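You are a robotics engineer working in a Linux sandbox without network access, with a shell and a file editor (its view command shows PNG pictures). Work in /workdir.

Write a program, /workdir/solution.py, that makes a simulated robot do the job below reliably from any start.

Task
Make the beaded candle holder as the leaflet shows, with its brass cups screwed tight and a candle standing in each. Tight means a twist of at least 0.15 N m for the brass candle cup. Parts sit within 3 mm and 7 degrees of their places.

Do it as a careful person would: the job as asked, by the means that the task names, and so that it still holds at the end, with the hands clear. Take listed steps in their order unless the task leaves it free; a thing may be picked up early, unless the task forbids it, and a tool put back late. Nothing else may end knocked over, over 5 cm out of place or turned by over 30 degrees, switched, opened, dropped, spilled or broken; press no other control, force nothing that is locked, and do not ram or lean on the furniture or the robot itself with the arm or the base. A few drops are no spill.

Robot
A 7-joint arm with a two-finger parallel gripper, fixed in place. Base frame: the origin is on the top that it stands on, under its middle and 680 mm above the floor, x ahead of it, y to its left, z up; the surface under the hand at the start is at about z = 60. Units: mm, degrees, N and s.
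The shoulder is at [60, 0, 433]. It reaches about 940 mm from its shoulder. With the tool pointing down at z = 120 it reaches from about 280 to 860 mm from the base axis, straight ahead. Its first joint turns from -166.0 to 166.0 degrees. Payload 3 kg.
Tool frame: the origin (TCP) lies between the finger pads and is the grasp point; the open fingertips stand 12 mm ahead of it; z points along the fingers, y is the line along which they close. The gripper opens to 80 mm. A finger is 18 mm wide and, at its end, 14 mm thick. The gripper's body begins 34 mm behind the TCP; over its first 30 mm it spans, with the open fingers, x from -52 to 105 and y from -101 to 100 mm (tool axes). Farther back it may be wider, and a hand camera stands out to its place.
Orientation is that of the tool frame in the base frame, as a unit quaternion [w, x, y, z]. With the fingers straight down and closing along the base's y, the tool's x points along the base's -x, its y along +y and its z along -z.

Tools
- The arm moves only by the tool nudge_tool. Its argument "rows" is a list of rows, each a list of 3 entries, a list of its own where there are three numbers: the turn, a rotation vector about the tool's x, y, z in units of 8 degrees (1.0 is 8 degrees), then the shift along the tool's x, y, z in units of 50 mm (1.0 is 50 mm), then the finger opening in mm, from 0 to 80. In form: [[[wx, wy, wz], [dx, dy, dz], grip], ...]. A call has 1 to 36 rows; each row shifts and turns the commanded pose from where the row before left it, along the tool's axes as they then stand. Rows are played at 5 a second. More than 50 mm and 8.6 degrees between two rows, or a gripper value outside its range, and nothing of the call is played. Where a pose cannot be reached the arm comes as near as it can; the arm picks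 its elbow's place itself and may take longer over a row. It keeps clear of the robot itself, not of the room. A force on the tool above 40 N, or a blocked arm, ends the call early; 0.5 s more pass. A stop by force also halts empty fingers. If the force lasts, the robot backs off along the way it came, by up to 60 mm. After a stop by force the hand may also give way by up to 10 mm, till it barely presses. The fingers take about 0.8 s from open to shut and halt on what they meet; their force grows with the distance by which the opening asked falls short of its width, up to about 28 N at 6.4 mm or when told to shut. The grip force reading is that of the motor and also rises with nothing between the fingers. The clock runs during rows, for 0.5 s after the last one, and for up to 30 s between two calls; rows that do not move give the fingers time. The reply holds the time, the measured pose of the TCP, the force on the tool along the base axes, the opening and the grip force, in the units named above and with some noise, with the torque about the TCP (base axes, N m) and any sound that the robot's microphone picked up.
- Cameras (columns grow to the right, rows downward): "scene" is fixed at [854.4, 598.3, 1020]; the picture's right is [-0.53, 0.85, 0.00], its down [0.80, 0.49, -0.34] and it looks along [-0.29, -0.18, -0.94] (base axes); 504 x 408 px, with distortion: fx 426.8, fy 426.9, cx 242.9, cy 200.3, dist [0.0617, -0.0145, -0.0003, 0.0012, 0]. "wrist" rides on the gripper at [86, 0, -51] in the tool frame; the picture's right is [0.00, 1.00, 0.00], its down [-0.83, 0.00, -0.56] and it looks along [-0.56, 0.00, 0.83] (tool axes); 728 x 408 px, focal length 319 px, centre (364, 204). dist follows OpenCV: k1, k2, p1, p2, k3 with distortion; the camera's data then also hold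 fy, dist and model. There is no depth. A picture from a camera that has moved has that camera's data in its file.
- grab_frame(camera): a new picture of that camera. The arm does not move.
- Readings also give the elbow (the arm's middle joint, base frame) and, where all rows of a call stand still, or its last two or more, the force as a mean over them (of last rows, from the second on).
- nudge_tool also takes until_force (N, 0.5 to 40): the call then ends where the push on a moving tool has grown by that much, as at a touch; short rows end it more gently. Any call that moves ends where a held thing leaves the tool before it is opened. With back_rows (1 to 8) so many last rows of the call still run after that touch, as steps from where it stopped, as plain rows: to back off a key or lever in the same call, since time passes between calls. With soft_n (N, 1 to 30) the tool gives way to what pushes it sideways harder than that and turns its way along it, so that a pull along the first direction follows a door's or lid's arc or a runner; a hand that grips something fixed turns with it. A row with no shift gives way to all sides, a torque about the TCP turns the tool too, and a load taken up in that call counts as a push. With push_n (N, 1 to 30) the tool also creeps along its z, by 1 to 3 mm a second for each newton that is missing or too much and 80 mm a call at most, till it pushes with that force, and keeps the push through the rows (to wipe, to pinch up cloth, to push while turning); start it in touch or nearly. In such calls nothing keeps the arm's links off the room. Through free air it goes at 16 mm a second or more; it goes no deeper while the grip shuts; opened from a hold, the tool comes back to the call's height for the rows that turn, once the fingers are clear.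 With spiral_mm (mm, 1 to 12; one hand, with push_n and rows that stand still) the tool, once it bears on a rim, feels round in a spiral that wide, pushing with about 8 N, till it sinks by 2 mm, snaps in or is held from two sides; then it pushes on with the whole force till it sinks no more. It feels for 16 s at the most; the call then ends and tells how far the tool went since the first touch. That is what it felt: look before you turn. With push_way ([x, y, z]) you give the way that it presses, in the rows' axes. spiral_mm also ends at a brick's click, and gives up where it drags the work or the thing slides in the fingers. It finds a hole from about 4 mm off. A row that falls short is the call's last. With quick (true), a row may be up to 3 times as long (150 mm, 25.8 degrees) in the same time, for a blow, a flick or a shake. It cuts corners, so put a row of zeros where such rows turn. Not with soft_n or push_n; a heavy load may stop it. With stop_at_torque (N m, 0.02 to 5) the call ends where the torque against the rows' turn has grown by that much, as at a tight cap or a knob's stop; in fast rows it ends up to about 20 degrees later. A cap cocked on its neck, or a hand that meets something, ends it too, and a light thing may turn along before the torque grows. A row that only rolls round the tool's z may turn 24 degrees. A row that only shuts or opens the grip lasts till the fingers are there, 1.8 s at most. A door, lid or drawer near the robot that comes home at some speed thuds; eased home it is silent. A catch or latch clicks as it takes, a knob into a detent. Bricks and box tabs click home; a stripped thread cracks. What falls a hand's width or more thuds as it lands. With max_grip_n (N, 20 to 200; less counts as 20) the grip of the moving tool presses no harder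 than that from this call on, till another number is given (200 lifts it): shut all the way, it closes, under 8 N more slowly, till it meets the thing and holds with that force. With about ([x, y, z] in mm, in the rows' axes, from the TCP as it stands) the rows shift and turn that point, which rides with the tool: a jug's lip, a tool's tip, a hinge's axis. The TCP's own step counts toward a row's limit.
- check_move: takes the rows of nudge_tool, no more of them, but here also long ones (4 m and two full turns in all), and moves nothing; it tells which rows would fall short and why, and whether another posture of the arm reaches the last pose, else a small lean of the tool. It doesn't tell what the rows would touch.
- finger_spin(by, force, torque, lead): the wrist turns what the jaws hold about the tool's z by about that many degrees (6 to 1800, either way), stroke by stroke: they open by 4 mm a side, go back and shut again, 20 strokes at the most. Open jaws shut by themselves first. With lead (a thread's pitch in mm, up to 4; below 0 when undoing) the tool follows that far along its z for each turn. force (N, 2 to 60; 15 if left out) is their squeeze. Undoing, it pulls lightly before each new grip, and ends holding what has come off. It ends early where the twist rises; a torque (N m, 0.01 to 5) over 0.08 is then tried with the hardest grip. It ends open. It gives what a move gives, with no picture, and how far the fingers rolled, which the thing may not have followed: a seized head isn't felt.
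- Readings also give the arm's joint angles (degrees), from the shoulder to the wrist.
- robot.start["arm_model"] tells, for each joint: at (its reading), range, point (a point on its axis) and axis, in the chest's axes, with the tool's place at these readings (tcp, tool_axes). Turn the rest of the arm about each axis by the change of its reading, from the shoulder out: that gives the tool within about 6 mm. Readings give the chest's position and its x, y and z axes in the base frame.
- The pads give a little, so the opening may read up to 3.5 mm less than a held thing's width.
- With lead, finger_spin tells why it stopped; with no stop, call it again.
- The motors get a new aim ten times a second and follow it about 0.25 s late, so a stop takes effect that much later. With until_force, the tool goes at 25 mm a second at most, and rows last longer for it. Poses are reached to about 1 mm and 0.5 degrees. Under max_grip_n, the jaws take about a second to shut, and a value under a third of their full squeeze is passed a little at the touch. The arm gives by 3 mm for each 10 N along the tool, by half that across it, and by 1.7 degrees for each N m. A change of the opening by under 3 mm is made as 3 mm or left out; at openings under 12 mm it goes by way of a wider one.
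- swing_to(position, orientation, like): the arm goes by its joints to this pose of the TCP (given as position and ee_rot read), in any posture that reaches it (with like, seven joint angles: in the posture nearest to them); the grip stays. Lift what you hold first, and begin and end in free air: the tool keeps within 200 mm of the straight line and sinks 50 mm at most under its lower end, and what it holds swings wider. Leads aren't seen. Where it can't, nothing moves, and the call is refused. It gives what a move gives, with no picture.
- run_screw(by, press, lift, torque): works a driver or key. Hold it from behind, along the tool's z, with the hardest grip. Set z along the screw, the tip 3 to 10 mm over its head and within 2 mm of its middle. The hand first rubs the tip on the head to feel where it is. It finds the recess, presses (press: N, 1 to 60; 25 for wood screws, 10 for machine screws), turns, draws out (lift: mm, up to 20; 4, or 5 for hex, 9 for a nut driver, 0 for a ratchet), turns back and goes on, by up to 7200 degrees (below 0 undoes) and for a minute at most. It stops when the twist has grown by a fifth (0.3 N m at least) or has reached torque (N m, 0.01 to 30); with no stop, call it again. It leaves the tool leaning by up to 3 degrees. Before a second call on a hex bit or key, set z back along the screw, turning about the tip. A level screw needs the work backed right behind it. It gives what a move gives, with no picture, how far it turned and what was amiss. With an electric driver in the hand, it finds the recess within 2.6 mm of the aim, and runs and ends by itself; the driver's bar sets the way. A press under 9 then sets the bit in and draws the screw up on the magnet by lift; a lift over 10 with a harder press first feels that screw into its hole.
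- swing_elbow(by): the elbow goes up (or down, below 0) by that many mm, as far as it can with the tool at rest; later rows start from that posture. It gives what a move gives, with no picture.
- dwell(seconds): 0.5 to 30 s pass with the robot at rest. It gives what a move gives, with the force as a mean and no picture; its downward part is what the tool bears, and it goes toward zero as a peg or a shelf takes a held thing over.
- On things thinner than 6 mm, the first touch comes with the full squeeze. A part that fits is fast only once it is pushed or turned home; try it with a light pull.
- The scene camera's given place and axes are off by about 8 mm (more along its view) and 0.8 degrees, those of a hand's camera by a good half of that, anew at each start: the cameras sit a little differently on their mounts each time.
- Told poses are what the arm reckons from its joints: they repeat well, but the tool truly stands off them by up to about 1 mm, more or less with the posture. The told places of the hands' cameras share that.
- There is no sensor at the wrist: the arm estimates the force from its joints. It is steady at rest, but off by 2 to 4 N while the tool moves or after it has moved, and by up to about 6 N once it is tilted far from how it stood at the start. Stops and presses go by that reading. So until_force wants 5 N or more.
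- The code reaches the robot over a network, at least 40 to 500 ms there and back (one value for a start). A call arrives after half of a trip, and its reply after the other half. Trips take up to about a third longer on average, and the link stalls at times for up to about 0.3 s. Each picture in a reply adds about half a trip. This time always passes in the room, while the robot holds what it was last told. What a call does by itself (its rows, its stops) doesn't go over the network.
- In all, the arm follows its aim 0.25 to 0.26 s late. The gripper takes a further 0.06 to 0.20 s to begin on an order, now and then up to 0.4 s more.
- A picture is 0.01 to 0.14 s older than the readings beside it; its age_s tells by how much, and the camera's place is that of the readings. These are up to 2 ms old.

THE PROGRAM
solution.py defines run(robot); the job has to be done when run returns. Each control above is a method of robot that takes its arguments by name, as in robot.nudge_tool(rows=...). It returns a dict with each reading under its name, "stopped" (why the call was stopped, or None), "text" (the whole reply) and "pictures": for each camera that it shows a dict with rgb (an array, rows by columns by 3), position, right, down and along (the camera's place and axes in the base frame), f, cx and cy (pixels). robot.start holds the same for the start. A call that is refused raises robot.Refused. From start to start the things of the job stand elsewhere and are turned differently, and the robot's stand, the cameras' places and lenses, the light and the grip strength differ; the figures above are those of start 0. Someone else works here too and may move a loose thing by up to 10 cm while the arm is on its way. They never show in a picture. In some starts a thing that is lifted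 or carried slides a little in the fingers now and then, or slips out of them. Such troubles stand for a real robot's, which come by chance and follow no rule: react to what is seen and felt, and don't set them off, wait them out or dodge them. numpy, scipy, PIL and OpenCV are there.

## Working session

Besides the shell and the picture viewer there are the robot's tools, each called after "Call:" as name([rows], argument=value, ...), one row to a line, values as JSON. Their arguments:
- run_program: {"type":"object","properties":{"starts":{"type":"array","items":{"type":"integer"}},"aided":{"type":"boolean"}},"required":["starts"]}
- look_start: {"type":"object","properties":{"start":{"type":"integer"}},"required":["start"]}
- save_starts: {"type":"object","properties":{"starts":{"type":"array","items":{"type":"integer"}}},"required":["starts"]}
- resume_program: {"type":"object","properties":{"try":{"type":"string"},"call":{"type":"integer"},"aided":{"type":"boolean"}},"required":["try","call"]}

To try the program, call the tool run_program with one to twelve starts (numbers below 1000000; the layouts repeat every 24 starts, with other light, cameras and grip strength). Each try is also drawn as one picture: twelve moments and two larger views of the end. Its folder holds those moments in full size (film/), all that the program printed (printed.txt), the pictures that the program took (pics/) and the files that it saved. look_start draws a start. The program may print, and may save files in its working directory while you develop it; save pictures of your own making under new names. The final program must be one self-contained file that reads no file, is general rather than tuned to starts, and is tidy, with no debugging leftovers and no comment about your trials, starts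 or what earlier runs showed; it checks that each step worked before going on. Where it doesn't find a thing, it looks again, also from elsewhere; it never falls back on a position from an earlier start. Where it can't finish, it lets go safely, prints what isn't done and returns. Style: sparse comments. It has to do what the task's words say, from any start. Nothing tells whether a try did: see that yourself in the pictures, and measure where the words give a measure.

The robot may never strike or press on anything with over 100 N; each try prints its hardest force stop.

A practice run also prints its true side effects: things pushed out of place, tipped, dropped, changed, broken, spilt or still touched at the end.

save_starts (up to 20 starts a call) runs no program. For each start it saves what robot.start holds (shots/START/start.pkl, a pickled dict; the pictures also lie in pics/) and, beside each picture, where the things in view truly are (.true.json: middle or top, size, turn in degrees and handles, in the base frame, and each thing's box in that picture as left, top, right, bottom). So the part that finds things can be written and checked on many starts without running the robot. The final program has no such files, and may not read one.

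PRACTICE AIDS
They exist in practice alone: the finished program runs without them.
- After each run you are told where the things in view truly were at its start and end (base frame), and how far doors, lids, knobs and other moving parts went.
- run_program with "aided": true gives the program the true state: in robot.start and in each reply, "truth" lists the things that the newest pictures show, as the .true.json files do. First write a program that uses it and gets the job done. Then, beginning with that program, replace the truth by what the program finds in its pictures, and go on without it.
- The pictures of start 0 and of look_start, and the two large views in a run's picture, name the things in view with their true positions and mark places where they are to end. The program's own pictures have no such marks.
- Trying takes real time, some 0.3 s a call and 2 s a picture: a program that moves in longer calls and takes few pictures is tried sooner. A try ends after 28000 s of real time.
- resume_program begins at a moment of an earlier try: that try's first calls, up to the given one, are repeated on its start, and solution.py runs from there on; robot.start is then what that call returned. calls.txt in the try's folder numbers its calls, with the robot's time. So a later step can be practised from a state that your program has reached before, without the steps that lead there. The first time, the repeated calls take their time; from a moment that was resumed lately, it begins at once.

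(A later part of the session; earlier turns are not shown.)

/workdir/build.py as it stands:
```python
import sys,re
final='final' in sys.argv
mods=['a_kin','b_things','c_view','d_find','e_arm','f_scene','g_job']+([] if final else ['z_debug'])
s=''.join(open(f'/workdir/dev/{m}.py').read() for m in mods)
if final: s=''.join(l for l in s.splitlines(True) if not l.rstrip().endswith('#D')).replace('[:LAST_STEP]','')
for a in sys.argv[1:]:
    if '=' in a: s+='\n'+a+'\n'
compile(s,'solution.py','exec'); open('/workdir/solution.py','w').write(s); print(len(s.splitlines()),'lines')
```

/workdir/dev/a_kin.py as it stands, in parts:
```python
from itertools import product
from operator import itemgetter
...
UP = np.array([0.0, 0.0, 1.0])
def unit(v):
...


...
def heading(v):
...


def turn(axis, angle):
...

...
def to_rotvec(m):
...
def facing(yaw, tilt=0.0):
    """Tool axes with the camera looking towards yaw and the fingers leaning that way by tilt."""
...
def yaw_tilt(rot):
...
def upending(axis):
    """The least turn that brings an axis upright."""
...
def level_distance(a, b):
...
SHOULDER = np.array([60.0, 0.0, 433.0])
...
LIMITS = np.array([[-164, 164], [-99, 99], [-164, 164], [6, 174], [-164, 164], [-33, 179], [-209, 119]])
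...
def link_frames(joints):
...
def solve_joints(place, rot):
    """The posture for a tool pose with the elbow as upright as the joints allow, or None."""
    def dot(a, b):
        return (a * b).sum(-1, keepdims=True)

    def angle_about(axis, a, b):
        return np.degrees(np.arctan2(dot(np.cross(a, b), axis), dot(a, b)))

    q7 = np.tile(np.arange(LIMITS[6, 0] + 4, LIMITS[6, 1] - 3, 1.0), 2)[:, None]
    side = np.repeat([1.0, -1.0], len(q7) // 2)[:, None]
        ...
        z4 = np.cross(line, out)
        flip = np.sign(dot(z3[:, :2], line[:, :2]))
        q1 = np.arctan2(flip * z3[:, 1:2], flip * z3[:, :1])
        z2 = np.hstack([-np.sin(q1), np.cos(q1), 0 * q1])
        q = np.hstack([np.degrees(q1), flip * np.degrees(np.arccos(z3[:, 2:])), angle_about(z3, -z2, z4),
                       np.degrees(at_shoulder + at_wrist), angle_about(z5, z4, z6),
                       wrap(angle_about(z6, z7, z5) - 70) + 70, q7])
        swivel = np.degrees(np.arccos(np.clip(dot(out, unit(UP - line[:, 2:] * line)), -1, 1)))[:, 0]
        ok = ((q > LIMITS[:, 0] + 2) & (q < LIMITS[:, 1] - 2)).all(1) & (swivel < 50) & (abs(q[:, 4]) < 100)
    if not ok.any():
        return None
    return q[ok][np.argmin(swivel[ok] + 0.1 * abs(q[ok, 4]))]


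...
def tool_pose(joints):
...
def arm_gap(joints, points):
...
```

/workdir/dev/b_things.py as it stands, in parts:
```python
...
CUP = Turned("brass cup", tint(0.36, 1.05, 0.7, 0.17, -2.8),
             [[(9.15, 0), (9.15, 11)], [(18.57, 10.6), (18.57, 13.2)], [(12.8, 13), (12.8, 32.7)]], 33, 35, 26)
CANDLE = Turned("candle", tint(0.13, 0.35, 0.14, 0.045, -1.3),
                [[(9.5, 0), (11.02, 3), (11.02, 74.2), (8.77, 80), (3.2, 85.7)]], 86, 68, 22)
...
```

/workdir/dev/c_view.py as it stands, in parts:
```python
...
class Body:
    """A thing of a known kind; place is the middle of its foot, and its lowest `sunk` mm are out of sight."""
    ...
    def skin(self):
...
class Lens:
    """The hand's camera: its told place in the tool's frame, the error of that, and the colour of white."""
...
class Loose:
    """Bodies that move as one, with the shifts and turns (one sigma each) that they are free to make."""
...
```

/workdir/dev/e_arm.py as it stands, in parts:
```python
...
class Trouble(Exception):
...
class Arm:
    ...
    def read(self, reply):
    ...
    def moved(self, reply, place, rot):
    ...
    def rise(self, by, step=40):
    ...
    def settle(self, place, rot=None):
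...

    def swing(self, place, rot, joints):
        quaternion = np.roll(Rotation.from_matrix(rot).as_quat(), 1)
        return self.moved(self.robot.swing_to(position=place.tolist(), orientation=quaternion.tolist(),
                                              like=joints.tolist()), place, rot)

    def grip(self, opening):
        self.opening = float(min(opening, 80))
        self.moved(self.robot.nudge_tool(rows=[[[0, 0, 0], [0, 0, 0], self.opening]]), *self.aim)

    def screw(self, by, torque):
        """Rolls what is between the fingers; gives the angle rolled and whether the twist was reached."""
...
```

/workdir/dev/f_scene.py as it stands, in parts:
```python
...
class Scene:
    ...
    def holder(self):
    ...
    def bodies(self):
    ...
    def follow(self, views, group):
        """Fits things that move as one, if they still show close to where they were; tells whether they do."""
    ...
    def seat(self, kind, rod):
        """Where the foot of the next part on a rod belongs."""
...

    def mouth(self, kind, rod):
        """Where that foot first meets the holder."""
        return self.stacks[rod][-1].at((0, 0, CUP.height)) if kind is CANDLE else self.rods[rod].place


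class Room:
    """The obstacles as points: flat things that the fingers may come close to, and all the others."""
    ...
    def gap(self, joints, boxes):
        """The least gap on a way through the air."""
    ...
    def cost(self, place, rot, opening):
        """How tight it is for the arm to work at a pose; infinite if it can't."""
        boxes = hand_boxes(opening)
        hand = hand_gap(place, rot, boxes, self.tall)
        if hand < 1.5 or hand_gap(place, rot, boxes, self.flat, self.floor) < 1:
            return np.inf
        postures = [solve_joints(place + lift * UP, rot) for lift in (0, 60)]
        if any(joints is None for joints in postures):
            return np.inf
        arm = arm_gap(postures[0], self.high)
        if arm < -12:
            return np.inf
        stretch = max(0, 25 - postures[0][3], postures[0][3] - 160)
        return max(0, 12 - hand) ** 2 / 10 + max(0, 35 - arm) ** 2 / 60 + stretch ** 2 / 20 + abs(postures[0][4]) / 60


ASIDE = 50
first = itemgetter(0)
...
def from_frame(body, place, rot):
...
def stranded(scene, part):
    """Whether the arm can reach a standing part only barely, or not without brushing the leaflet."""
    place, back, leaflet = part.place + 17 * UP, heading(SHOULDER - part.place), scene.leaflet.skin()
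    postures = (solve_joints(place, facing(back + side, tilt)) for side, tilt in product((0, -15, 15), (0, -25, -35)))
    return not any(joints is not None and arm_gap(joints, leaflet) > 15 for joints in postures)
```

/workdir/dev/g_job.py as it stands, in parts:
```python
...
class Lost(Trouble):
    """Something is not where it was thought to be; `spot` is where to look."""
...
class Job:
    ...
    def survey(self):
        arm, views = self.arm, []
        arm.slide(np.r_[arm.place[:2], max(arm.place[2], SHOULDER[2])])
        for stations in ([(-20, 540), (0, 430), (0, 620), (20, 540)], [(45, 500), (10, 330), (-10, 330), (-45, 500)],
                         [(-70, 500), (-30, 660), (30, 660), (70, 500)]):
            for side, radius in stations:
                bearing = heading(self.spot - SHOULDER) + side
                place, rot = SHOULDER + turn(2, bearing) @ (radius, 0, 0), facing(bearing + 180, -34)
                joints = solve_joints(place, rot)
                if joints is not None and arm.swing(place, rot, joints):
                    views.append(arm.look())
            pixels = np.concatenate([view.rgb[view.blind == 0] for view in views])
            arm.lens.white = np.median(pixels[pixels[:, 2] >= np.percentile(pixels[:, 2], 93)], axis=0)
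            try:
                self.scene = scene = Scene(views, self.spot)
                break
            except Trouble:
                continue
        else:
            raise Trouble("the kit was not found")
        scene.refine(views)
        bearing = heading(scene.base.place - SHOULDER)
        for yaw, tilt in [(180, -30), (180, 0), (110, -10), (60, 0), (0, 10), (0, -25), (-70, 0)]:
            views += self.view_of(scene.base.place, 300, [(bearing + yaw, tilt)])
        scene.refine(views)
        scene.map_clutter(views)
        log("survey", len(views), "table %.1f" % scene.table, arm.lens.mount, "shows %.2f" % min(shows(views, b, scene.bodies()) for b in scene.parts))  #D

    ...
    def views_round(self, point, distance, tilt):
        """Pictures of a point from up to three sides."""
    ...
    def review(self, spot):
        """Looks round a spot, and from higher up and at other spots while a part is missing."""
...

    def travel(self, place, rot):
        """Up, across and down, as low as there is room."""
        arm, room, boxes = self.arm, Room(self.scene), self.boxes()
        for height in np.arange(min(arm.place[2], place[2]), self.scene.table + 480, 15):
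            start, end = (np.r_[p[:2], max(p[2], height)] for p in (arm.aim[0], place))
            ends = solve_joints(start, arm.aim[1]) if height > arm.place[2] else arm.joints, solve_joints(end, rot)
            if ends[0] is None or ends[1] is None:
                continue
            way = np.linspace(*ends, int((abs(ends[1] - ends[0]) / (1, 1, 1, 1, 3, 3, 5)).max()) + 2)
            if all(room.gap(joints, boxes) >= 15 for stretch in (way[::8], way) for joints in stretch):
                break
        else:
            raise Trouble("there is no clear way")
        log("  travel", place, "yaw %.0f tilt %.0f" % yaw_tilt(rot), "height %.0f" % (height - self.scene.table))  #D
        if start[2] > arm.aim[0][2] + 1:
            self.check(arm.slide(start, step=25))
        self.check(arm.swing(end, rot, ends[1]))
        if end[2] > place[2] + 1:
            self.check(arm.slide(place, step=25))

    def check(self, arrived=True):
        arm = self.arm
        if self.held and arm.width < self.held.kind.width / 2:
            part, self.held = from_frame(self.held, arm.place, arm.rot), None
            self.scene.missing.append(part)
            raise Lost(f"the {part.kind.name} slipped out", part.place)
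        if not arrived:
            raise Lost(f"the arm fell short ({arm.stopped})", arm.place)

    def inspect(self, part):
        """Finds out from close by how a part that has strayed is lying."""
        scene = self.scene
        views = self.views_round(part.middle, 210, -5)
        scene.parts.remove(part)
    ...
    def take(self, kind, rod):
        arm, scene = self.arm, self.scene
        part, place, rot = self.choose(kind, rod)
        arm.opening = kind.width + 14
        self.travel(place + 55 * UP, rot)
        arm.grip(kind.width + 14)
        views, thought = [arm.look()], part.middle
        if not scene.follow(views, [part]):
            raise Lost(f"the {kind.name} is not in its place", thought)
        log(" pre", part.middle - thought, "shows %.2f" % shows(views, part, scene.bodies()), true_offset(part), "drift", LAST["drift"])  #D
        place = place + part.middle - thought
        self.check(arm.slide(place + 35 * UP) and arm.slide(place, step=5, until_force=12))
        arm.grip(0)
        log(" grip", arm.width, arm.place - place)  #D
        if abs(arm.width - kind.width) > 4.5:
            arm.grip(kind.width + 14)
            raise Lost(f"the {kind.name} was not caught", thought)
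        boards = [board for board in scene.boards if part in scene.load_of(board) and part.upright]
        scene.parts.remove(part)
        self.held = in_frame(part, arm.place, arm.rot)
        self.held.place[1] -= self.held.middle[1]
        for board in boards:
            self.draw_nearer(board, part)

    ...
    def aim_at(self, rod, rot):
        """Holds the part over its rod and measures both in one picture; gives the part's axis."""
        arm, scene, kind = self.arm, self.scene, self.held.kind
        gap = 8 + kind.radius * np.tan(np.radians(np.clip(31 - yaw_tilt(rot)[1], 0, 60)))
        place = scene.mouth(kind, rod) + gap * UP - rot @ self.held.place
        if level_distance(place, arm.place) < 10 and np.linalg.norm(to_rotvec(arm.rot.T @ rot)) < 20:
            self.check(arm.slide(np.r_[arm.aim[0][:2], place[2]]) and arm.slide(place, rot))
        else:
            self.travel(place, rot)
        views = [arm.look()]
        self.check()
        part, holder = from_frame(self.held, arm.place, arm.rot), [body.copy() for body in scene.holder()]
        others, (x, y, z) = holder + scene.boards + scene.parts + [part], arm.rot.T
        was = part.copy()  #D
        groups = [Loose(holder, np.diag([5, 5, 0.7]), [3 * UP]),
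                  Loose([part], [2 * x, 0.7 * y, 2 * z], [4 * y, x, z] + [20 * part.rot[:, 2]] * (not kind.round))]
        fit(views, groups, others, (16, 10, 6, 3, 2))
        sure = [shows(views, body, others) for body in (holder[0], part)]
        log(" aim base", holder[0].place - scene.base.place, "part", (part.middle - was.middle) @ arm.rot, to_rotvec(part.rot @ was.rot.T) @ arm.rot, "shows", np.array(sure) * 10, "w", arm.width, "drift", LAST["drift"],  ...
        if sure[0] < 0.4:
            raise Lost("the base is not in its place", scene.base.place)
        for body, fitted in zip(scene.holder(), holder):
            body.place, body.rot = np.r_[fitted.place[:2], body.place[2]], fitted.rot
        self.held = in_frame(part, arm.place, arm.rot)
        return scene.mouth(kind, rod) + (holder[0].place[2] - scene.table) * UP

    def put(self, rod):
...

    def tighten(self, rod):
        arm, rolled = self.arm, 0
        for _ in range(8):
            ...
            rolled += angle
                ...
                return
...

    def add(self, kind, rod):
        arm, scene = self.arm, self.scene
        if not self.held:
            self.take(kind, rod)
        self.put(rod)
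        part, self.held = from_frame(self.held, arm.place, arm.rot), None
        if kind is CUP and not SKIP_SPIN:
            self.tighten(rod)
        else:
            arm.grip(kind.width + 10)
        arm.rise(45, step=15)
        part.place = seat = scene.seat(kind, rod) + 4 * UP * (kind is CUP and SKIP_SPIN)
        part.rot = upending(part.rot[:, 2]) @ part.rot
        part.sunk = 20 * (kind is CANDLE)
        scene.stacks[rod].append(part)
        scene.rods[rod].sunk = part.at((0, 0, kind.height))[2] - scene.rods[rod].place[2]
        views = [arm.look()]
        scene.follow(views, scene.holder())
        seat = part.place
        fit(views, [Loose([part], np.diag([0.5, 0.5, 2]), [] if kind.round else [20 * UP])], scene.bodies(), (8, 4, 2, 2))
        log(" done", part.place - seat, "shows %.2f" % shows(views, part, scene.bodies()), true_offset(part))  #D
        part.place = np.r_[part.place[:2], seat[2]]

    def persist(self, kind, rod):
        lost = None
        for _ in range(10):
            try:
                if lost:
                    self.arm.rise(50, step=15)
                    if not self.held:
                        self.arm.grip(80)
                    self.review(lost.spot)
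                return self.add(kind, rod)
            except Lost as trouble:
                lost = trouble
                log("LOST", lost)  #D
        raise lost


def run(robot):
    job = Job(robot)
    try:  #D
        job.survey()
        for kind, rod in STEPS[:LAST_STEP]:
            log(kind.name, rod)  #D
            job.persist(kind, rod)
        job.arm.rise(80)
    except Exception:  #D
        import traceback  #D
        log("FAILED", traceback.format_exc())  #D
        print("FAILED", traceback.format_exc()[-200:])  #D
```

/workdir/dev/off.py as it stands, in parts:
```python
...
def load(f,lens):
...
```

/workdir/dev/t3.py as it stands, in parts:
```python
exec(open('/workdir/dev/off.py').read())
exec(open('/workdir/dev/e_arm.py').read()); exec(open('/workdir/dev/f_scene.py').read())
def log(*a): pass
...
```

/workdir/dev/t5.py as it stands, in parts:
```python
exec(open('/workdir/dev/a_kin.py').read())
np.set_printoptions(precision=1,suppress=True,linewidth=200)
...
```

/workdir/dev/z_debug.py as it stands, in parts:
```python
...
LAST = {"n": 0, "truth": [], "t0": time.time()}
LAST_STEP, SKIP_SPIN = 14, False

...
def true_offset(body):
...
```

```bash
cd /workdir; python3 - <<'EOF'
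import re
p='dev/a_kin.py'; s=open(p).read()
s=s.replace('''    """The posture for a tool pose with the elbow as upright as the joints allow, or None."""''','''    """The posture for a tool pose with the elbow upright and the joints well inside their ranges, or None."""''')
s=s.replace('''        ok = ((q > LIMITS[:, 0] + 2) & (q < LIMITS[:, 1] - 2)).all(1) & (swivel < 50) & (abs(q[:, 4]) < 100)
    if not ok.any():
        return None
    return q[ok][np.argmin(swivel[ok] + 0.1 * abs(q[ok, 4]))]
''','''        ok = (leeway(q) > 4) & (swivel < 50)
    if not ok.any():
        return None
    return q[ok][np.argmin(swivel[ok] + 0.1 * abs(q[ok, 4]) + 2 * np.maximum(0, 12 - leeway(q[ok])))]


def leeway(joints):
    return np.minimum(joints - LIMITS[:, 0], LIMITS[:, 1] - joints).min(-1)


def trace(joints, shift):
    """The postures on a straight move, made with the least motion of the joints; None if it can't be made."""
    (start, rot), way = tool_pose(joints), [joints]
    for share in np.r_[np.linspace(0, 1, int(np.linalg.norm(shift) / 15) + 2)[1:], 1]:
        place, axes = tool_pose(way[-1])
        origins, pivots = zip(*((origin, frame[:, 2]) for origin, frame in link_frames(way[-1])))
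        pivots = np.array(pivots) * np.c_[[1, 1, 1, -1, 1, -1, 1]]
        rates = np.hstack([np.cross(pivots, place - origins) / 1000, pivots]).T
        miss = np.r_[np.degrees(start + share * shift - place) / 1000, to_rotvec(rot @ axes.T)]
        way.append(way[-1] + rates.T @ np.linalg.solve(rates @ rates.T, miss))
    return np.array(way) if leeway(np.array(way[2:])).min() > 3 and abs(np.diff(way, axis=0)).max() < 15 else None


def swept(start, end):
    """The postures on a move by the joints; None if the tool would sag or stray too far."""
    way = np.linspace(start, end, int((abs(end - start) / (1, 1, 1, 1, 3, 3, 5)).max()) + 2)
    places = np.array([tool_pose(joints)[0] for joints in np.linspace(start, end, 13)])
    line = unit(places[-1] - places[0] + 1e-6)
    stray = np.linalg.norm(np.cross(places - places[0], line), axis=1).max()
    return way if stray < 170 and places[:, 2].min() > places[[0, -1], 2].min() - 40 else None
''')
open(p,'w').write(s)

p='dev/f_scene.py'; s=open(p).read()
old=s[s.index("        postures = [solve_joints(place + lift * UP, rot) for lift in (0, 60)]"):s.index("ASIDE = 50")]
new='''        above = solve_joints(place + HOVER * UP, rot)
        way = None if above is None else trace(above, -HOVER * UP)
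        if way is None:
            return np.inf
        arm = min(arm_gap(joints, self.high) for joints in way[[0, -1]])
        if arm < -12:
            return np.inf
        strain = max(0, 19 - (way[:, 3] - LIMITS[3, 0]).min(), 14 - leeway(way).min())
        return max(0, 12 - hand) ** 2 / 10 + max(0, 35 - arm) ** 2 / 60 + strain ** 2 / 20 + abs(way[:, 4]).max() / 40

    def climb(self, joints, height, boxes):
        """The posture after a straight rise to a height, upright or else leaning from or to the robot."""
        place = tool_pose(joints)[0]
        if height < place[2] + 2:
            return joints
        out = unit((place - SHOULDER) * (1, 1, 0))
        for lean in (0, 0.5, -0.5, 1, -1, 1.5):
            way = trace(joints, (height - place[2]) * (UP + lean * out))
            if way is not None and leeway(way[-1]) > 5:
                gaps = [self.gap(posture, boxes) for posture in way[:None if lean else 1]]
                if min(gaps) > min(15, gaps[0] - 1):
                    return way[-1]
        return None

    def routes(self, start, end, boxes):
        """Pairs of postures, above those given, between which the arm can swing; the lowest come first."""
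        for height in np.arange(min(tool_pose(joints)[0][2] for joints in (start, end)), self.floor + 480, 15):
            tops = [self.climb(joints, height, boxes) for joints in (start, end)]
            way = None if tops[0] is None or tops[1] is None else swept(*tops)
            if way is not None and all(self.gap(joints, boxes) >= 15 for part in (way[::8], way) for joints in part):
                yield tops


HOVER = 55
'''
s=s.replace(old,new)
s=s.replace('''    return not any(joints is not None and arm_gap(joints, leaflet) > 15 for joints in postures)''','''    return level_distance(place, SHOULDER) > 600 and not any(
        joints is not None and arm_gap(joints, leaflet) > 15 for joints in postures)''')
open(p,'w').write(s)

p='dev/e_arm.py'; s=open(p).read()
old=s[s.index("    def swing("):s.index("    def grip(")]
new='''    def swing(self, joints):
        """A move by the joints; None if it is refused."""
        place, rot = tool_pose(joints)
        quaternion = np.roll(Rotation.from_matrix(rot).as_quat(), 1)
        try:
            reply = self.robot.swing_to(position=place.tolist(), orientation=quaternion.tolist(), like=joints.tolist())
        except self.robot.Refused:
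            log("   REFUSED", self.joints, joints)  #D
            return None
        log("   POSTURE", reply["joint angles"], joints) if abs(reply["joint angles"] - joints).max() > 5 else 0  #D
        return self.moved(reply, place, rot)

'''
s=s.replace(old,new)
open(p,'w').write(s)

p='dev/g_job.py'; s=open(p).read()
old=s[s.index("    def travel("):s.index("    def check(")]
new='''    def travel(self, place, rot):
        """Up, across and down, as low as there is room; by way of open space if need be."""
        arm, room, boxes = self.arm, Room(self.scene), self.boxes()
        goal = solve_joints(place, rot)
        if goal is not None and not self.cross(room, goal, boxes):
            bearing = heading(place - SHOULDER)
            for tilt, yaw in product((0, -25), (yaw_tilt(rot)[0], yaw_tilt(arm.rot)[0])):
                log("   VIA", tilt, yaw)  #D
                via = solve_joints(SHOULDER + turn(2, bearing) @ (450, 0, 0), facing(yaw, tilt))
                if via is not None and self.cross(room, via, boxes) and self.cross(room, goal, boxes):
                    break
            else:
                goal = None
        if goal is None:
            raise Lost("there is no clear way", place)
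        log("  travel", place, "yaw %.0f tilt %.0f" % yaw_tilt(rot), "height %.0f" % (arm.place[2] - self.scene.table), goal)  #D
        if np.linalg.norm(arm.aim[0] - place) > 1:
            self.check(arm.slide(place, step=25))

    def cross(self, room, goal, boxes):
        """Brings the arm to a posture, or to one above it; tells whether there was a way."""
        arm = self.arm
        for start, end in islice(room.routes(arm.joints, goal, boxes), 0, 9, 3):
            shift = tool_pose(start)[0] - tool_pose(arm.joints)[0]
            if np.linalg.norm(shift) > 2:
                self.check(arm.slide(arm.aim[0] + shift, step=25))
            arrived = arm.swing(end)
            if arrived is not None:
                self.check(arrived)
                return True
        return False

'''
s=s.replace(old,new)
s=s.replace("if joints is not None and arm.swing(place, rot, joints):","if joints is not None and arm.swing(joints):")
s=s.replace("self.travel(place + 55 * UP, rot)","self.travel(place + HOVER * UP, rot)")
open(p,'w').write(s)
p='dev/a_kin.py'; s=open(p).read()
s=s.replace("from itertools import product","from itertools import islice, product")
open(p,'w').write(s)
EOF
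cat > dev/t6.py <<'EOF'
import pickle,sys,time
exec(''.join(l for f in ('a_kin','b_things','c_view','d_find','e_arm','f_scene','g_job') for l in open(f'/workdir/dev/{f}.py') if not l.rstrip().endswith('#D') or 'VIA' in l))
np.set_printoptions(precision=0,suppress=True,linewidth=200)
SKIP_SPIN=True; VERB='-v' in sys.argv
def log(*a): print(*a)
L=pickle.load(open('/workdir/dev/layouts.pkl','rb'))
NAMES={'teal':TEAL,'purple':PURPLE,'pink':PINK,'green':GREEN,'yellow':YELLOW,'orange':ORANGE,'wooden':BALL,'brass':CUP,'beeswax':CANDLE}
def make(s):
    T=L[s]; sc=Scene.__new__(Scene); P=[(NAMES[t['name'].split()[0]],np.array(t['centre'],float)) for t in T if t['name'].split()[0] in NAMES and 'board' not in t['name']]
    sc.table=0.0 if min(c[2] for _,c in P)<50 else 60.0
    sc.boards=[];sc.parts=[]
    for kit in KITS:
        mine=[(k,c) for k,c in P if k in kit]; m=np.mean([c for _,c in mine],0); best=None
        for yaw in np.arange(0,360,1.):
            R=turn(2,yaw); pl=np.r_[m[:2],sc.table]
            for _ in range(2):
                E=[min(((c-(pl+R@(x,y,0)))*(1,1,0) for kk,(x,y) in zip(kit,PEGS) if kk is k),key=np.linalg.norm) for k,c in mine]; pl=pl+np.mean(E,0)
            e=np.abs(E).sum()
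            if best is None or e<best[0]: best=e,pl,R
        b=Body(BOARD,best[1],best[2]); sc.boards.append(b); sc.parts+=[Body(k,b.at((x,y,8)),b.rot) for k,(x,y) in zip(kit,PEGS)]
    B=[t for t in T if 'terrazzo' in t['name']] or [{'centre':(583,364) if sc.table else (545,230),'yaw':135 if sc.table else 0}]
    F=[t for t in T if 'leaflet' in t['name']] or [{'centre':(545,505),'yaw':0}]
    sc.base=Body(BASE,np.r_[B[0]['centre'][:2],sc.table],turn(2,B[0]['yaw']))
    R=turn(2,F[0]['yaw']); sc.leaflet=Body(LEAFLET,np.r_[F[0]['centre'][:2],sc.table]-R@(0,96.5,0),R)
    sc.missing,sc.stacks,sc.clutter=[],[[],[],[]],np.zeros((0,3)); sc.rods=[Body(ROD,sc.base.at(top)) for top in ROD_TOPS]
    sc.follow=lambda *a:True
    return sc
class Fake(Arm):
    def __init__(s):
        s.set(solve_joints(np.array([560,200,433.]),facing(200,-34))); s.opening=s.width=80.; s.stopped=None; s.low=99; s.agap=99
        s.lens=Lens({'position':np.array([86,0,-51.]),'right':(0,1,0),'down':(-.83,0,-.56),'along':(-.56,0,.83)},np.zeros(3),np.eye(3))
    def set(s,q):
        s.joints=q; s.place,s.rot=s.aim=tool_pose(q); s.low=min(getattr(s,'low',99),leeway(q))
        if hasattr(s,'sc'): s.agap=min(s.agap,arm_gap(q,s.sc.leaflet.skin()))
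    def slide(s,place,rot=None,step=0,**k):
        w=trace(s.joints,place-s.place)
        if w is None: print('   SLIDE FAILS',s.place,place,s.joints); return False
        for q in w: s.set(q)
        return True
    def swing(s,q): s.set(q); return True
    def grip(s,o): s.opening=o; s.width=max(o,job.kind.width)
    def look(s,load=None): return None
def fit(*a,**k): pass
def shows(*a): return 1
for s in [int(a) for a in sys.argv[1:] if a!='-v'] or range(24):
    job=Job.__new__(Job); job.arm=Fake(); job.scene=job.arm.sc=make(s); job.held=None; job.drawn=[]; out=[]; t0=time.time()
    choose=job.choose
    def ch(kind,rod):
        part,place,rot=choose(kind,rod); c=Room(job.scene,part).cost(place,rot,kind.width+14); q=solve_joints(place+HOVER*UP,rot)
        out.append('%s %.0f t%.0f q%.0f'%(kind.name[:2],c,yaw_tilt(rot)[1],q[4])); 
        if VERB: print(kind.name,place,yaw_tilt(rot),q,c)
        return part,place,rot
    job.choose=ch
    for kind,rod in STEPS:
        job.kind=kind
        try: job.add(kind,rod)
        except Trouble as e: out.append('FAIL '+kind.name+' '+str(e)); job.held=None
    print(s,'|'.join(o for o in out if not o.endswith(('0 t0 q0','0 t0 q-0','0 t0 q1','0 t0 q-1'))),'leeway %.0f leaflet %.0f drawn %d %.0fs'%(job.arm.low,job.arm.agap,len(job.drawn),time.time()-t0),flush=True)
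EOF
(python3 dev/t6.py 1 3 9 10 14 15 17 20 23 12 13 16 > /tmp/a.txt 2>&1 &  python3 dev/t6.py 0 2 4 5 6 7 8 11 18 19 21 22 > /tmp/b.txt 2>&1; wait); cat /tmp/a.txt /tmp/b.txt | cut -c1-260
```

```text
Traceback (most recent call last):
  File "/workdir/dev/t6.py", line 2, in <module>
    exec(''.join(l for f in ('a_kin','b_things','c_view','d_find','e_arm','f_scene','g_job') for l in open(f'/workdir/dev/{f}.py') if not l.rstrip().endswith('#D') or 'VIA' in l))
    ~~~~^^^^^^^^^^^^^^^^^^^^^^^^^^^^^^^^^^^^^^^^^^^^^^^^^^^^^^^^^^^^^^^^^^^^^^^^^^^^^^^^^^^^^^^^^^^^^^^^^^^^^^^^^^^^^^^^^^^^^^^^^^^^^^^^^^^^^^^^^^^^^^^^^^^^^^^^^^^^^^^^^^^^^^^^^^^
  File "<string>", line 1294
    job.survey()
IndentationError: unexpected indent
Traceback (most recent call last):
  File "/workdir/dev/t6.py", line 2, in <module>
    exec(''.join(l for f in ('a_kin','b_things','c_view','d_find','e_arm','f_scene','g_job') for l in open(f'/workdir/dev/{f}.py') if not l.rstrip().endswith('#D') or 'VIA' in l))
    ~~~~^^^^^^^^^^^^^^^^^^^^^^^^^^^^^^^^^^^^^^^^^^^^^^^^^^^^^^^^^^^^^^^^^^^^^^^^^^^^^^^^^^^^^^^^^^^^^^^^^^^^^^^^^^^^^^^^^^^^^^^^^^^^^^^^^^^^^^^^^^^^^^^^^^^^^^^^^^^^^^^^^^^^^^^^^^^
  File "<string>", line 1294
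    job.survey()
IndentationError: unexpected indent
```

```bash
cd /workdir; python3 - <<'EOF'
p='dev/g_job.py'; s=open(p).read()
s=s[:s.index("def run(robot):")]+'''def run(robot):
    job = Job(robot)
    try:
        job.survey()
        for kind, rod in STEPS[:LAST_STEP]:
            log(kind.name, rod)  #D
            job.persist(kind, rod)
        job.arm.rise(80)
    except (Trouble, robot.Refused) as trouble:
        print("Not done:", trouble)
    except Exception:  #D
        import traceback  #D
        log("FAILED", traceback.format_exc())  #D
        print("FAILED", traceback.format_exc()[-200:])  #D
'''
open(p,'w').write(s)
EOF
(python3 dev/t6.py 1 3 9 10 14 15 17 20 23 12 13 16 > /tmp/a.txt 2>&1 &  python3 dev/t6.py 0 2 4 5 6 7 8 11 18 19 21 22 > /tmp/b.txt 2>&1; wait); cat /tmp/a.txt /tmp/b.txt | cut -c1-260
```

```text
   VIA 0 -150.00000000000017
   VIA 0 -149.99999999999994
1 te 3 t5 q108|wo 0 t-20 q-5|pi 0 t-20 q4|pi 3 t5 q131|wo 0 t-20 q-4|br 4 t0 q0|ca 0 t-10 q-6|ca 0 t5 q3|ca 0 t-5 q0 leeway 7 leaflet 99 drawn 0 25s
3 wo 0 t-20 q-1|gr 6 t-20 q-1|wo 0 t-20 q1|br 4 t0 q1|ca 0 t10 q5|ca 0 t20 q-2|ca 0 t5 q-1 leeway 7 leaflet 99 drawn 0 15s
9 te 0 t10 q-0|wo 0 t-20 q0|pi 0 t-5 q-0|pi 0 t-25 q3|wo 0 t-20 q3|br 4 t0 q-0 leeway 8 leaflet 87 drawn 0 17s
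10 te 1 t15 q-33|wo 0 t-20 q-1|pi 0 t-5 q0|pi 0 t-25 q-1|wo 0 t-20 q-3|br 4 t0 q1|ca 0 t15 q-8|ca 0 t-15 q-7|ca 0 t-20 q-1 leeway 7 leaflet 99 drawn 0 26s
14 te 1 t-5 q-51|wo 0 t-20 q-1|pi 0 t15 q-6|wo 0 t-20 q3|br 4 t0 q-1|ca 0 t20 q16|ca 0 t10 q-6|ca 0 t-5 q-0 leeway 6 leaflet 99 drawn 0 19s
15 te 0 t15 q5|wo 0 t-20 q1|pi 0 t10 q-0|pi 0 t-25 q2|wo 0 t-20 q3|br 4 t0 q-0 leeway 7 leaflet 87 drawn 0 16s
17 te 0 t-10 q0|wo 0 t-20 q3|pi 0 t10 q-0|gr 1 t-5 q8|wo 0 t-20 q0|br 4 t0 q-0 leeway 8 leaflet 99 drawn 0 15s
20 te 0 t5 q-0|wo 0 t-20 q-3|pi 0 t15 q-4|wo 0 t-20 q1|br 4 t0 q1|ca 0 t5 q2 leeway 5 leaflet 97 drawn 0 18s
23 wo 0 t-20 q10|pi 1 t5 q-2|wo 0 t-20 q3|br 4 t0 q-0|br 9 t-20 q17 leeway 5 leaflet 38 drawn 0 14s
12 wo 0 t-20 q-2|pi 0 t10 q-0|pi 0 t-25 q-1|wo 0 t-20 q7|br 4 t0 q1 leeway 18 leaflet 32 drawn 0 14s
13 wo 0 t-20 q1|pi 1 t-25 q-18|pi 5 t-35 q9|wo 0 t-20 q3|br 4 t0 q-0 leeway 16 leaflet 18 drawn 0 14s
16 wo 0 t-20 q-10|pi 0 t-20 q2|pi 0 t-5 q-0|wo 0 t-20 q1|br 4 t0 q-1 leeway 15 leaflet 48 drawn 0 12s
0 wo 0 t-20 q-13|pi 0 t10 q-0|pi 0 t-30 q0|wo 0 t-20 q-6|br 4 t0 q0 leeway 16 leaflet 33 drawn 0 15s
2 te 0 t10 q-1|wo 0 t-20 q17|pi 0 t10 q-4|pi 0 t-20 q1|wo 0 t-20 q1|br 4 t0 q1 leeway 20 leaflet 31 drawn 1 13s
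4 wo 0 t-20 q-14|pi 0 t-20 q0|pi 0 t-5 q-1|wo 0 t-20 q2|br 4 t0 q0 leeway 16 leaflet 48 drawn 0 12s
5 wo 0 t-20 q-1|pi 0 t15 q1|wo 0 t-20 q2|br 4 t0 q-1 leeway 21 leaflet 37 drawn 0 12s
6 wo 0 t-20 q2|pi 0 t20 q-4|pi 0 t-5 q-1|wo 0 t-20 q0|br 4 t0 q0 leeway 12 leaflet 33 drawn 0 15s
7 te 0 t5 q-1|wo 0 t-20 q7|pi 1 t-15 q-1|pi 2 t-35 q-0|wo 0 t-20 q6|br 4 t0 q0 leeway 16 leaflet 23 drawn 0 16s
8 wo 0 t-20 q-13|pi 0 t-15 q1|gr 0 t5 q-0|wo 0 t-20 q1|br 5 t0 q-1 leeway 16 leaflet 38 drawn 0 14s
11 wo 0 t-20 q-10|pi 0 t-15 q1|wo 0 t-20 q0|br 4 t0 q-0|ca 0 t-5 q-0 leeway 15 leaflet 36 drawn 0 13s
18 wo 0 t-20 q-13|pi 0 t-20 q-1|pi 0 t-10 q-1|gr 0 t5 q1|wo 0 t-20 q-0|br 5 t0 q-0 leeway 16 leaflet 34 drawn 0 11s
19 wo 0 t-20 q1|pi 0 t-15 q-8|pi 0 t-20 q3|wo 0 t-20 q0|br 1 t-15 q28 leeway 10 leaflet 34 drawn 0 17s
21 te 0 t5 q-1|wo 0 t-20 q18|pi 0 t15 q-3|pi 0 t5 q-0|wo 0 t-20 q1|br 4 t0 q-1 leeway 20 leaflet 35 drawn 1 12s
22 te 0 t-5 q-2|wo 0 t-20 q-2|pi 1 t-15 q3|pi 0 t-25 q3|wo 0 t-20 q1|br 4 t0 q-1 leeway 19 leaflet 31 drawn 1 15s
```

```bash
cd /workdir; grep -B8 -A22 "STOP" runs/019_start30/log.txt | cut -c1-200; grep -B4 -A3 STOP runs/018_start25/log.txt | cut -c1-200
```

```text
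 194 p22   put (0, 0) sunk 20.0 of 20.0 [0.3 0.2] [ 0.3 -0. ]  F [-0.1, 0.2, 1.0]
 197 p23   done [ 0.5 -0.1 -0.3] shows 1.00 true [-0.7  0.4 -0.6] tilt 0
 197 p23  pink bead 2
 197 p23   choose cost 0.7
 197 p23    travel [816.2 268.8 138.6] yaw -160 tilt -5 height 78
 202 p24   pre [-0.3 -0.1  0. ] shows 0.92 true [ 0.1  0.4 -0.8] tilt 0 drift [-0.1  0.1  0. ]
 206 p24   grip 38.1 [0.2 0.2 0. ]
 206 p24    travel [529.  419.3 168.5] yaw 0 tilt -5 height 158
 208 p24     STOP stopped in row 6: the held thing left the tool; the commanded pose is now the measured one [816.2 269.  217.5] 0.0
 208 p24  LOST the pink bead slipped out
 211 p24    travel [852.7 282.7 323.4] yaw -160 tilt -15 height 207
 213 p25    travel [798.4 169.8 305. ] yaw 80 tilt 0 height 244
 218 p26    travel [739.  333.7 305. ] yaw -40 tilt 0 height 244
 223 p27      follow board 0.54 [-0.8  1.   0. ]
 223 p27      follow board 0.41 [-2.9  4.2  0. ]
 223 p27     search pink bead 7 best 1.00 [783.  261.1  76.8] [ 0.  -0.2 10. ] true [ 0.  -0.1 -0.8] tilt 0
 223 p27    travel [803.6 269.1 208.1] yaw -160 tilt -5 height 147
 233 p28    travel [779.6 239.2 208.1] yaw 80 tilt -5 height 147
 238 p29    travel [765.7 275.  208.1] yaw -40 tilt -5 height 147
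 243 p30     search pink bead 1 best 0.96 [783.2 260.9  76.8] [ 0.1 -0.2 10. ] true [-0.2  0.1 -0.8] tilt 0
 243 p30   choose cost 0.0
 243 p30    travel [783.2 260.8 137.8] yaw -30 tilt 0 height 77
 248 p31   pre [ 0.4 -0.   0. ] shows 0.77 true [-0.6  0.1 -0.8] tilt 0 drift [ 0.  -0.1  0. ]
 253 p31   grip 39.1 [ 0.2  0.  -0.1]
 253 p31    travel [528.8 420.  164.4] yaw -255 tilt 1 height 112
 260 p32   aim base [-0.3 -0.1 -0.2] part [ 1.   0.1 -0.5] [ 0.4 -0.6  0. ] shows [ 9.9 10. ] w 39.1 drift [0.  0.  0.2] true [-0.  -0.2 -1.1] tilt 1
 265 p32   put (0, 0) sunk 20.3 of 20.0 [-0.   0.3] [-0.7 -0.4]  F [-0.5, 0.0, 1.1]
 268 p33   done [-0.3 -0.4 -0.1] shows 1.00 true [ 0.   0.3 -0.7] tilt 0
 268 p33  yellow bead 1
 268 p33   choose cost 0.0
 268 p33    travel [710.7  65.7 137.8] yaw -200 tilt 0 height 122
  38 p11    travel [331.9 198.2  77.3] yaw -150 tilt 0 height 78
  50 p12   pre [ 0.2 -0.1  0.2] shows 0.99 true [-0.2 -0.1  0.5] tilt 0
  55 p12   grip 28.6 [-0.1 -0.1 -0.1]
  55 p12    travel [467.5 230.3 101.1] yaw -45 tilt 0 height 98
  56 p12     STOP stopped in row 3: the held thing left the tool; the commanded pose is now the measured one [331.7 197.7  97.5] 0.0
```

```bash
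cd /workdir; python3 - <<'EOF'
p='dev/g_job.py'; s=open(p).read()
old=s[s.index("    def tighten("):s.index("def run(robot):")]
new='''    def add(self, kind, rod):
        arm, scene = self.arm, self.scene
        if not self.held:
            self.take(kind, rod)
        self.put(rod)
        part, self.held = from_frame(self.held, arm.place, arm.rot), None
        arm.grip(kind.width + 10)
        scene.stack(part, rod)
        arm.rise(45, step=15)

    def excess(self, rod):
        """Checks that the top part of a rod is there; tells by how much it stands too high."""
        arm, scene, part = self.arm, self.scene, self.scene.stacks[rod][-1]
        near = level_distance(arm.place, part.place) < 20 and arm.place[2] < part.place[2] + 170
        views = [arm.look()] if near else self.views_round(part.place, 330, -15)
        if not views or not scene.follow(views, scene.holder()):
            raise Lost("the base is not in its place", scene.base.place)
        best = 0, None
        for lift in (0, 4, 10, 20):
            trial = Body(part.kind, part.place + lift * UP, part.rot, part.sunk)
            others = [body for body in scene.bodies() if body is not part]
            fit(views, [Loose([trial], np.diag([0.5, 0.5, 3]), [20 * UP] * (not part.kind.round))], others, (8, 4, 2, 2))
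            best = max(best, (shows(views, trial, others), trial), key=first)
            if best[0] > 0.8:
                break
        log(" seen %.2f" % best[0], best[1] and best[1].place - part.place, best[1] and true_offset(best[1]))  #D
        if best[0] < 0.4:
            scene.missing.append(scene.unstack(rod))
            raise Lost(f"the {part.kind.name} is not on its rod", part.place)
        part.place, part.rot = np.r_[best[1].place[:2], part.place[2]], best[1].rot
        return best[1].place[2] - part.place[2]

    def reach_round(self, rod, lift):
        """Brings the open fingers, upright, round the top part of a rod, which stands too high by lift."""
        arm, part = self.arm, self.scene.stacks[rod][-1]
        room, opening = Room(self.scene, part), part.kind.width + 14
        place, yaw = part.place + (part.kind.grip + lift) * UP, yaw_tilt(arm.rot)[0]
        cost, rot = min(((room.cost(place, facing(yaw + side), opening) + abs(side) / 90, facing(yaw + side))
                         for side in range(-180, 180, 15)), key=first)
        if cost == np.inf:
            raise Trouble(f"the hand has no room at the {part.kind.name}")
        arm.grip(opening)
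        self.approach(place + 45 * UP, rot)
        self.check(arm.slide(place, step=5, until_force=12))
        arm.settle(place)

    def tighten(self):
        """Screws down the cup between the fingers; tells whether it got tight."""
        rolled = 0
        for _ in range(4):
            angle, tight = self.arm.screw(int(np.clip(CUP_TURN + 70 - rolled, 200, 1100)), CUP_TWIST)
            rolled += angle
            if tight:
                return True
        return False

    def secure(self, rod):
        """Sees the top part of a rod home: a cup is screwed tight, anything else is pushed down if it sticks."""
        arm, kind = self.arm, self.scene.stacks[rod][-1].kind
        fast = kind is not CUP
        for _ in range(4):
            lift = self.excess(rod)
            if fast and lift < 2.2:
                return
            self.reach_round(rod, CUP_TURN / 360 if kind is CUP and lift > 2.2 else max(lift, 0))
            if kind is CUP:
                fast = self.tighten()
            else:
                arm.grip(0)
                arm.slide(arm.aim[0] - (lift + 6) * UP, step=2.5, until_force=18)
                arm.grip(kind.width + 10)
            arm.rise(45, step=15)
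        raise Trouble(f"the {kind.name} does not go home")

    def persist(self, kind, rod):
        lost, level = None, len(self.scene.stacks[rod])
        for _ in range(10):
            try:
                if lost:
                    self.arm.rise(50, step=15)
                    if not self.held:
                        self.arm.grip(80)
                    self.review(lost.spot)
                if len(self.scene.stacks[rod]) == level:
                    self.add(kind, rod)
                return self.secure(rod)
            except Lost as trouble:
                lost = trouble
                log("LOST", lost)  #D
        raise lost


'''
s=s.replace(old,new)
s=s.replace('''        if level_distance(place, arm.place) < 10 and np.linalg.norm(to_rotvec(arm.rot.T @ rot)) < 20:
            self.check(arm.slide(np.r_[arm.aim[0][:2], place[2]]) and arm.slide(place, rot))
        else:
            self.travel(place, rot)
''','''        self.approach(place, rot)
''')
s=s.replace('''    def check(self, arrived''','''    def approach(self, place, rot):
        arm = self.arm
        if level_distance(place, arm.place) < 10 and np.linalg.norm(to_rotvec(arm.rot.T @ rot)) < 30:
            self.check(arm.slide(np.r_[arm.aim[0][:2], place[2]]) and arm.slide(place, rot))
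        else:
            self.travel(place, rot)

    def check(self, arrived''')
open(p,'w').write(s)

p='dev/f_scene.py'; s=open(p).read()
s=s.replace('''    def mouth(self, kind, rod):''','''    def stack(self, part, rod):
        part.place, part.rot = self.seat(part.kind, rod), upending(part.rot[:, 2]) @ part.rot
        part.sunk = 20 * (part.kind is CANDLE)
        self.stacks[rod].append(part)
        self.rods[rod].sunk += part.kind.height

    def unstack(self, rod):
        self.rods[rod].sunk -= self.stacks[rod][-1].kind.height
        return self.stacks[rod].pop()

    def mouth(self, kind, rod):''')
open(p,'w').write(s)
p='dev/b_things.py'; s=open(p).read()
s=s.replace("STAND = ","CUP_TURN, CUP_TWIST = 1450, 0.22\nSTAND = ")
open(p,'w').write(s)
p='dev/z_debug.py'; s=open(p).read()
s=s.replace("LAST_STEP, SKIP_SPIN = 14, False","LAST_STEP = 14")
open(p,'w').write(s)
EOF
grep -n "sunk" dev/c_view.py dev/f_scene.py; python3 build.py
```

```text
dev/c_view.py:6:    """A thing of a known kind; place is the middle of its foot, and its lowest `sunk` mm are out of sight."""
dev/c_view.py:8:    def __init__(self, kind, place, rot=np.eye(3), sunk=0):
dev/c_view.py:9:        self.kind, self.place, self.rot, self.sunk = kind, np.array(place, float), rot, sunk
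dev/c_view.py:25:        return Body(self.kind, self.place, self.rot, self.sunk)
dev/c_view.py:116:            keep = (found - body.place) @ body.rot[:, 2] > (body.sunk or -np.inf)
dev/c_view.py:245:            view.paint(mask, body.at(np.maximum(piece, (-np.inf, -np.inf, body.sunk))))
dev/f_scene.py:27:        self.rods = [Body(ROD, self.base.at(top), sunk=24 - top[2]) for top in ROD_TOPS]
dev/f_scene.py:137:        part.sunk = 20 * (part.kind is CANDLE)
dev/f_scene.py:139:        self.rods[rod].sunk += part.kind.height
dev/f_scene.py:142:        self.rods[rod].sunk -= self.stacks[rod][-1].kind.height
1424 lines
```

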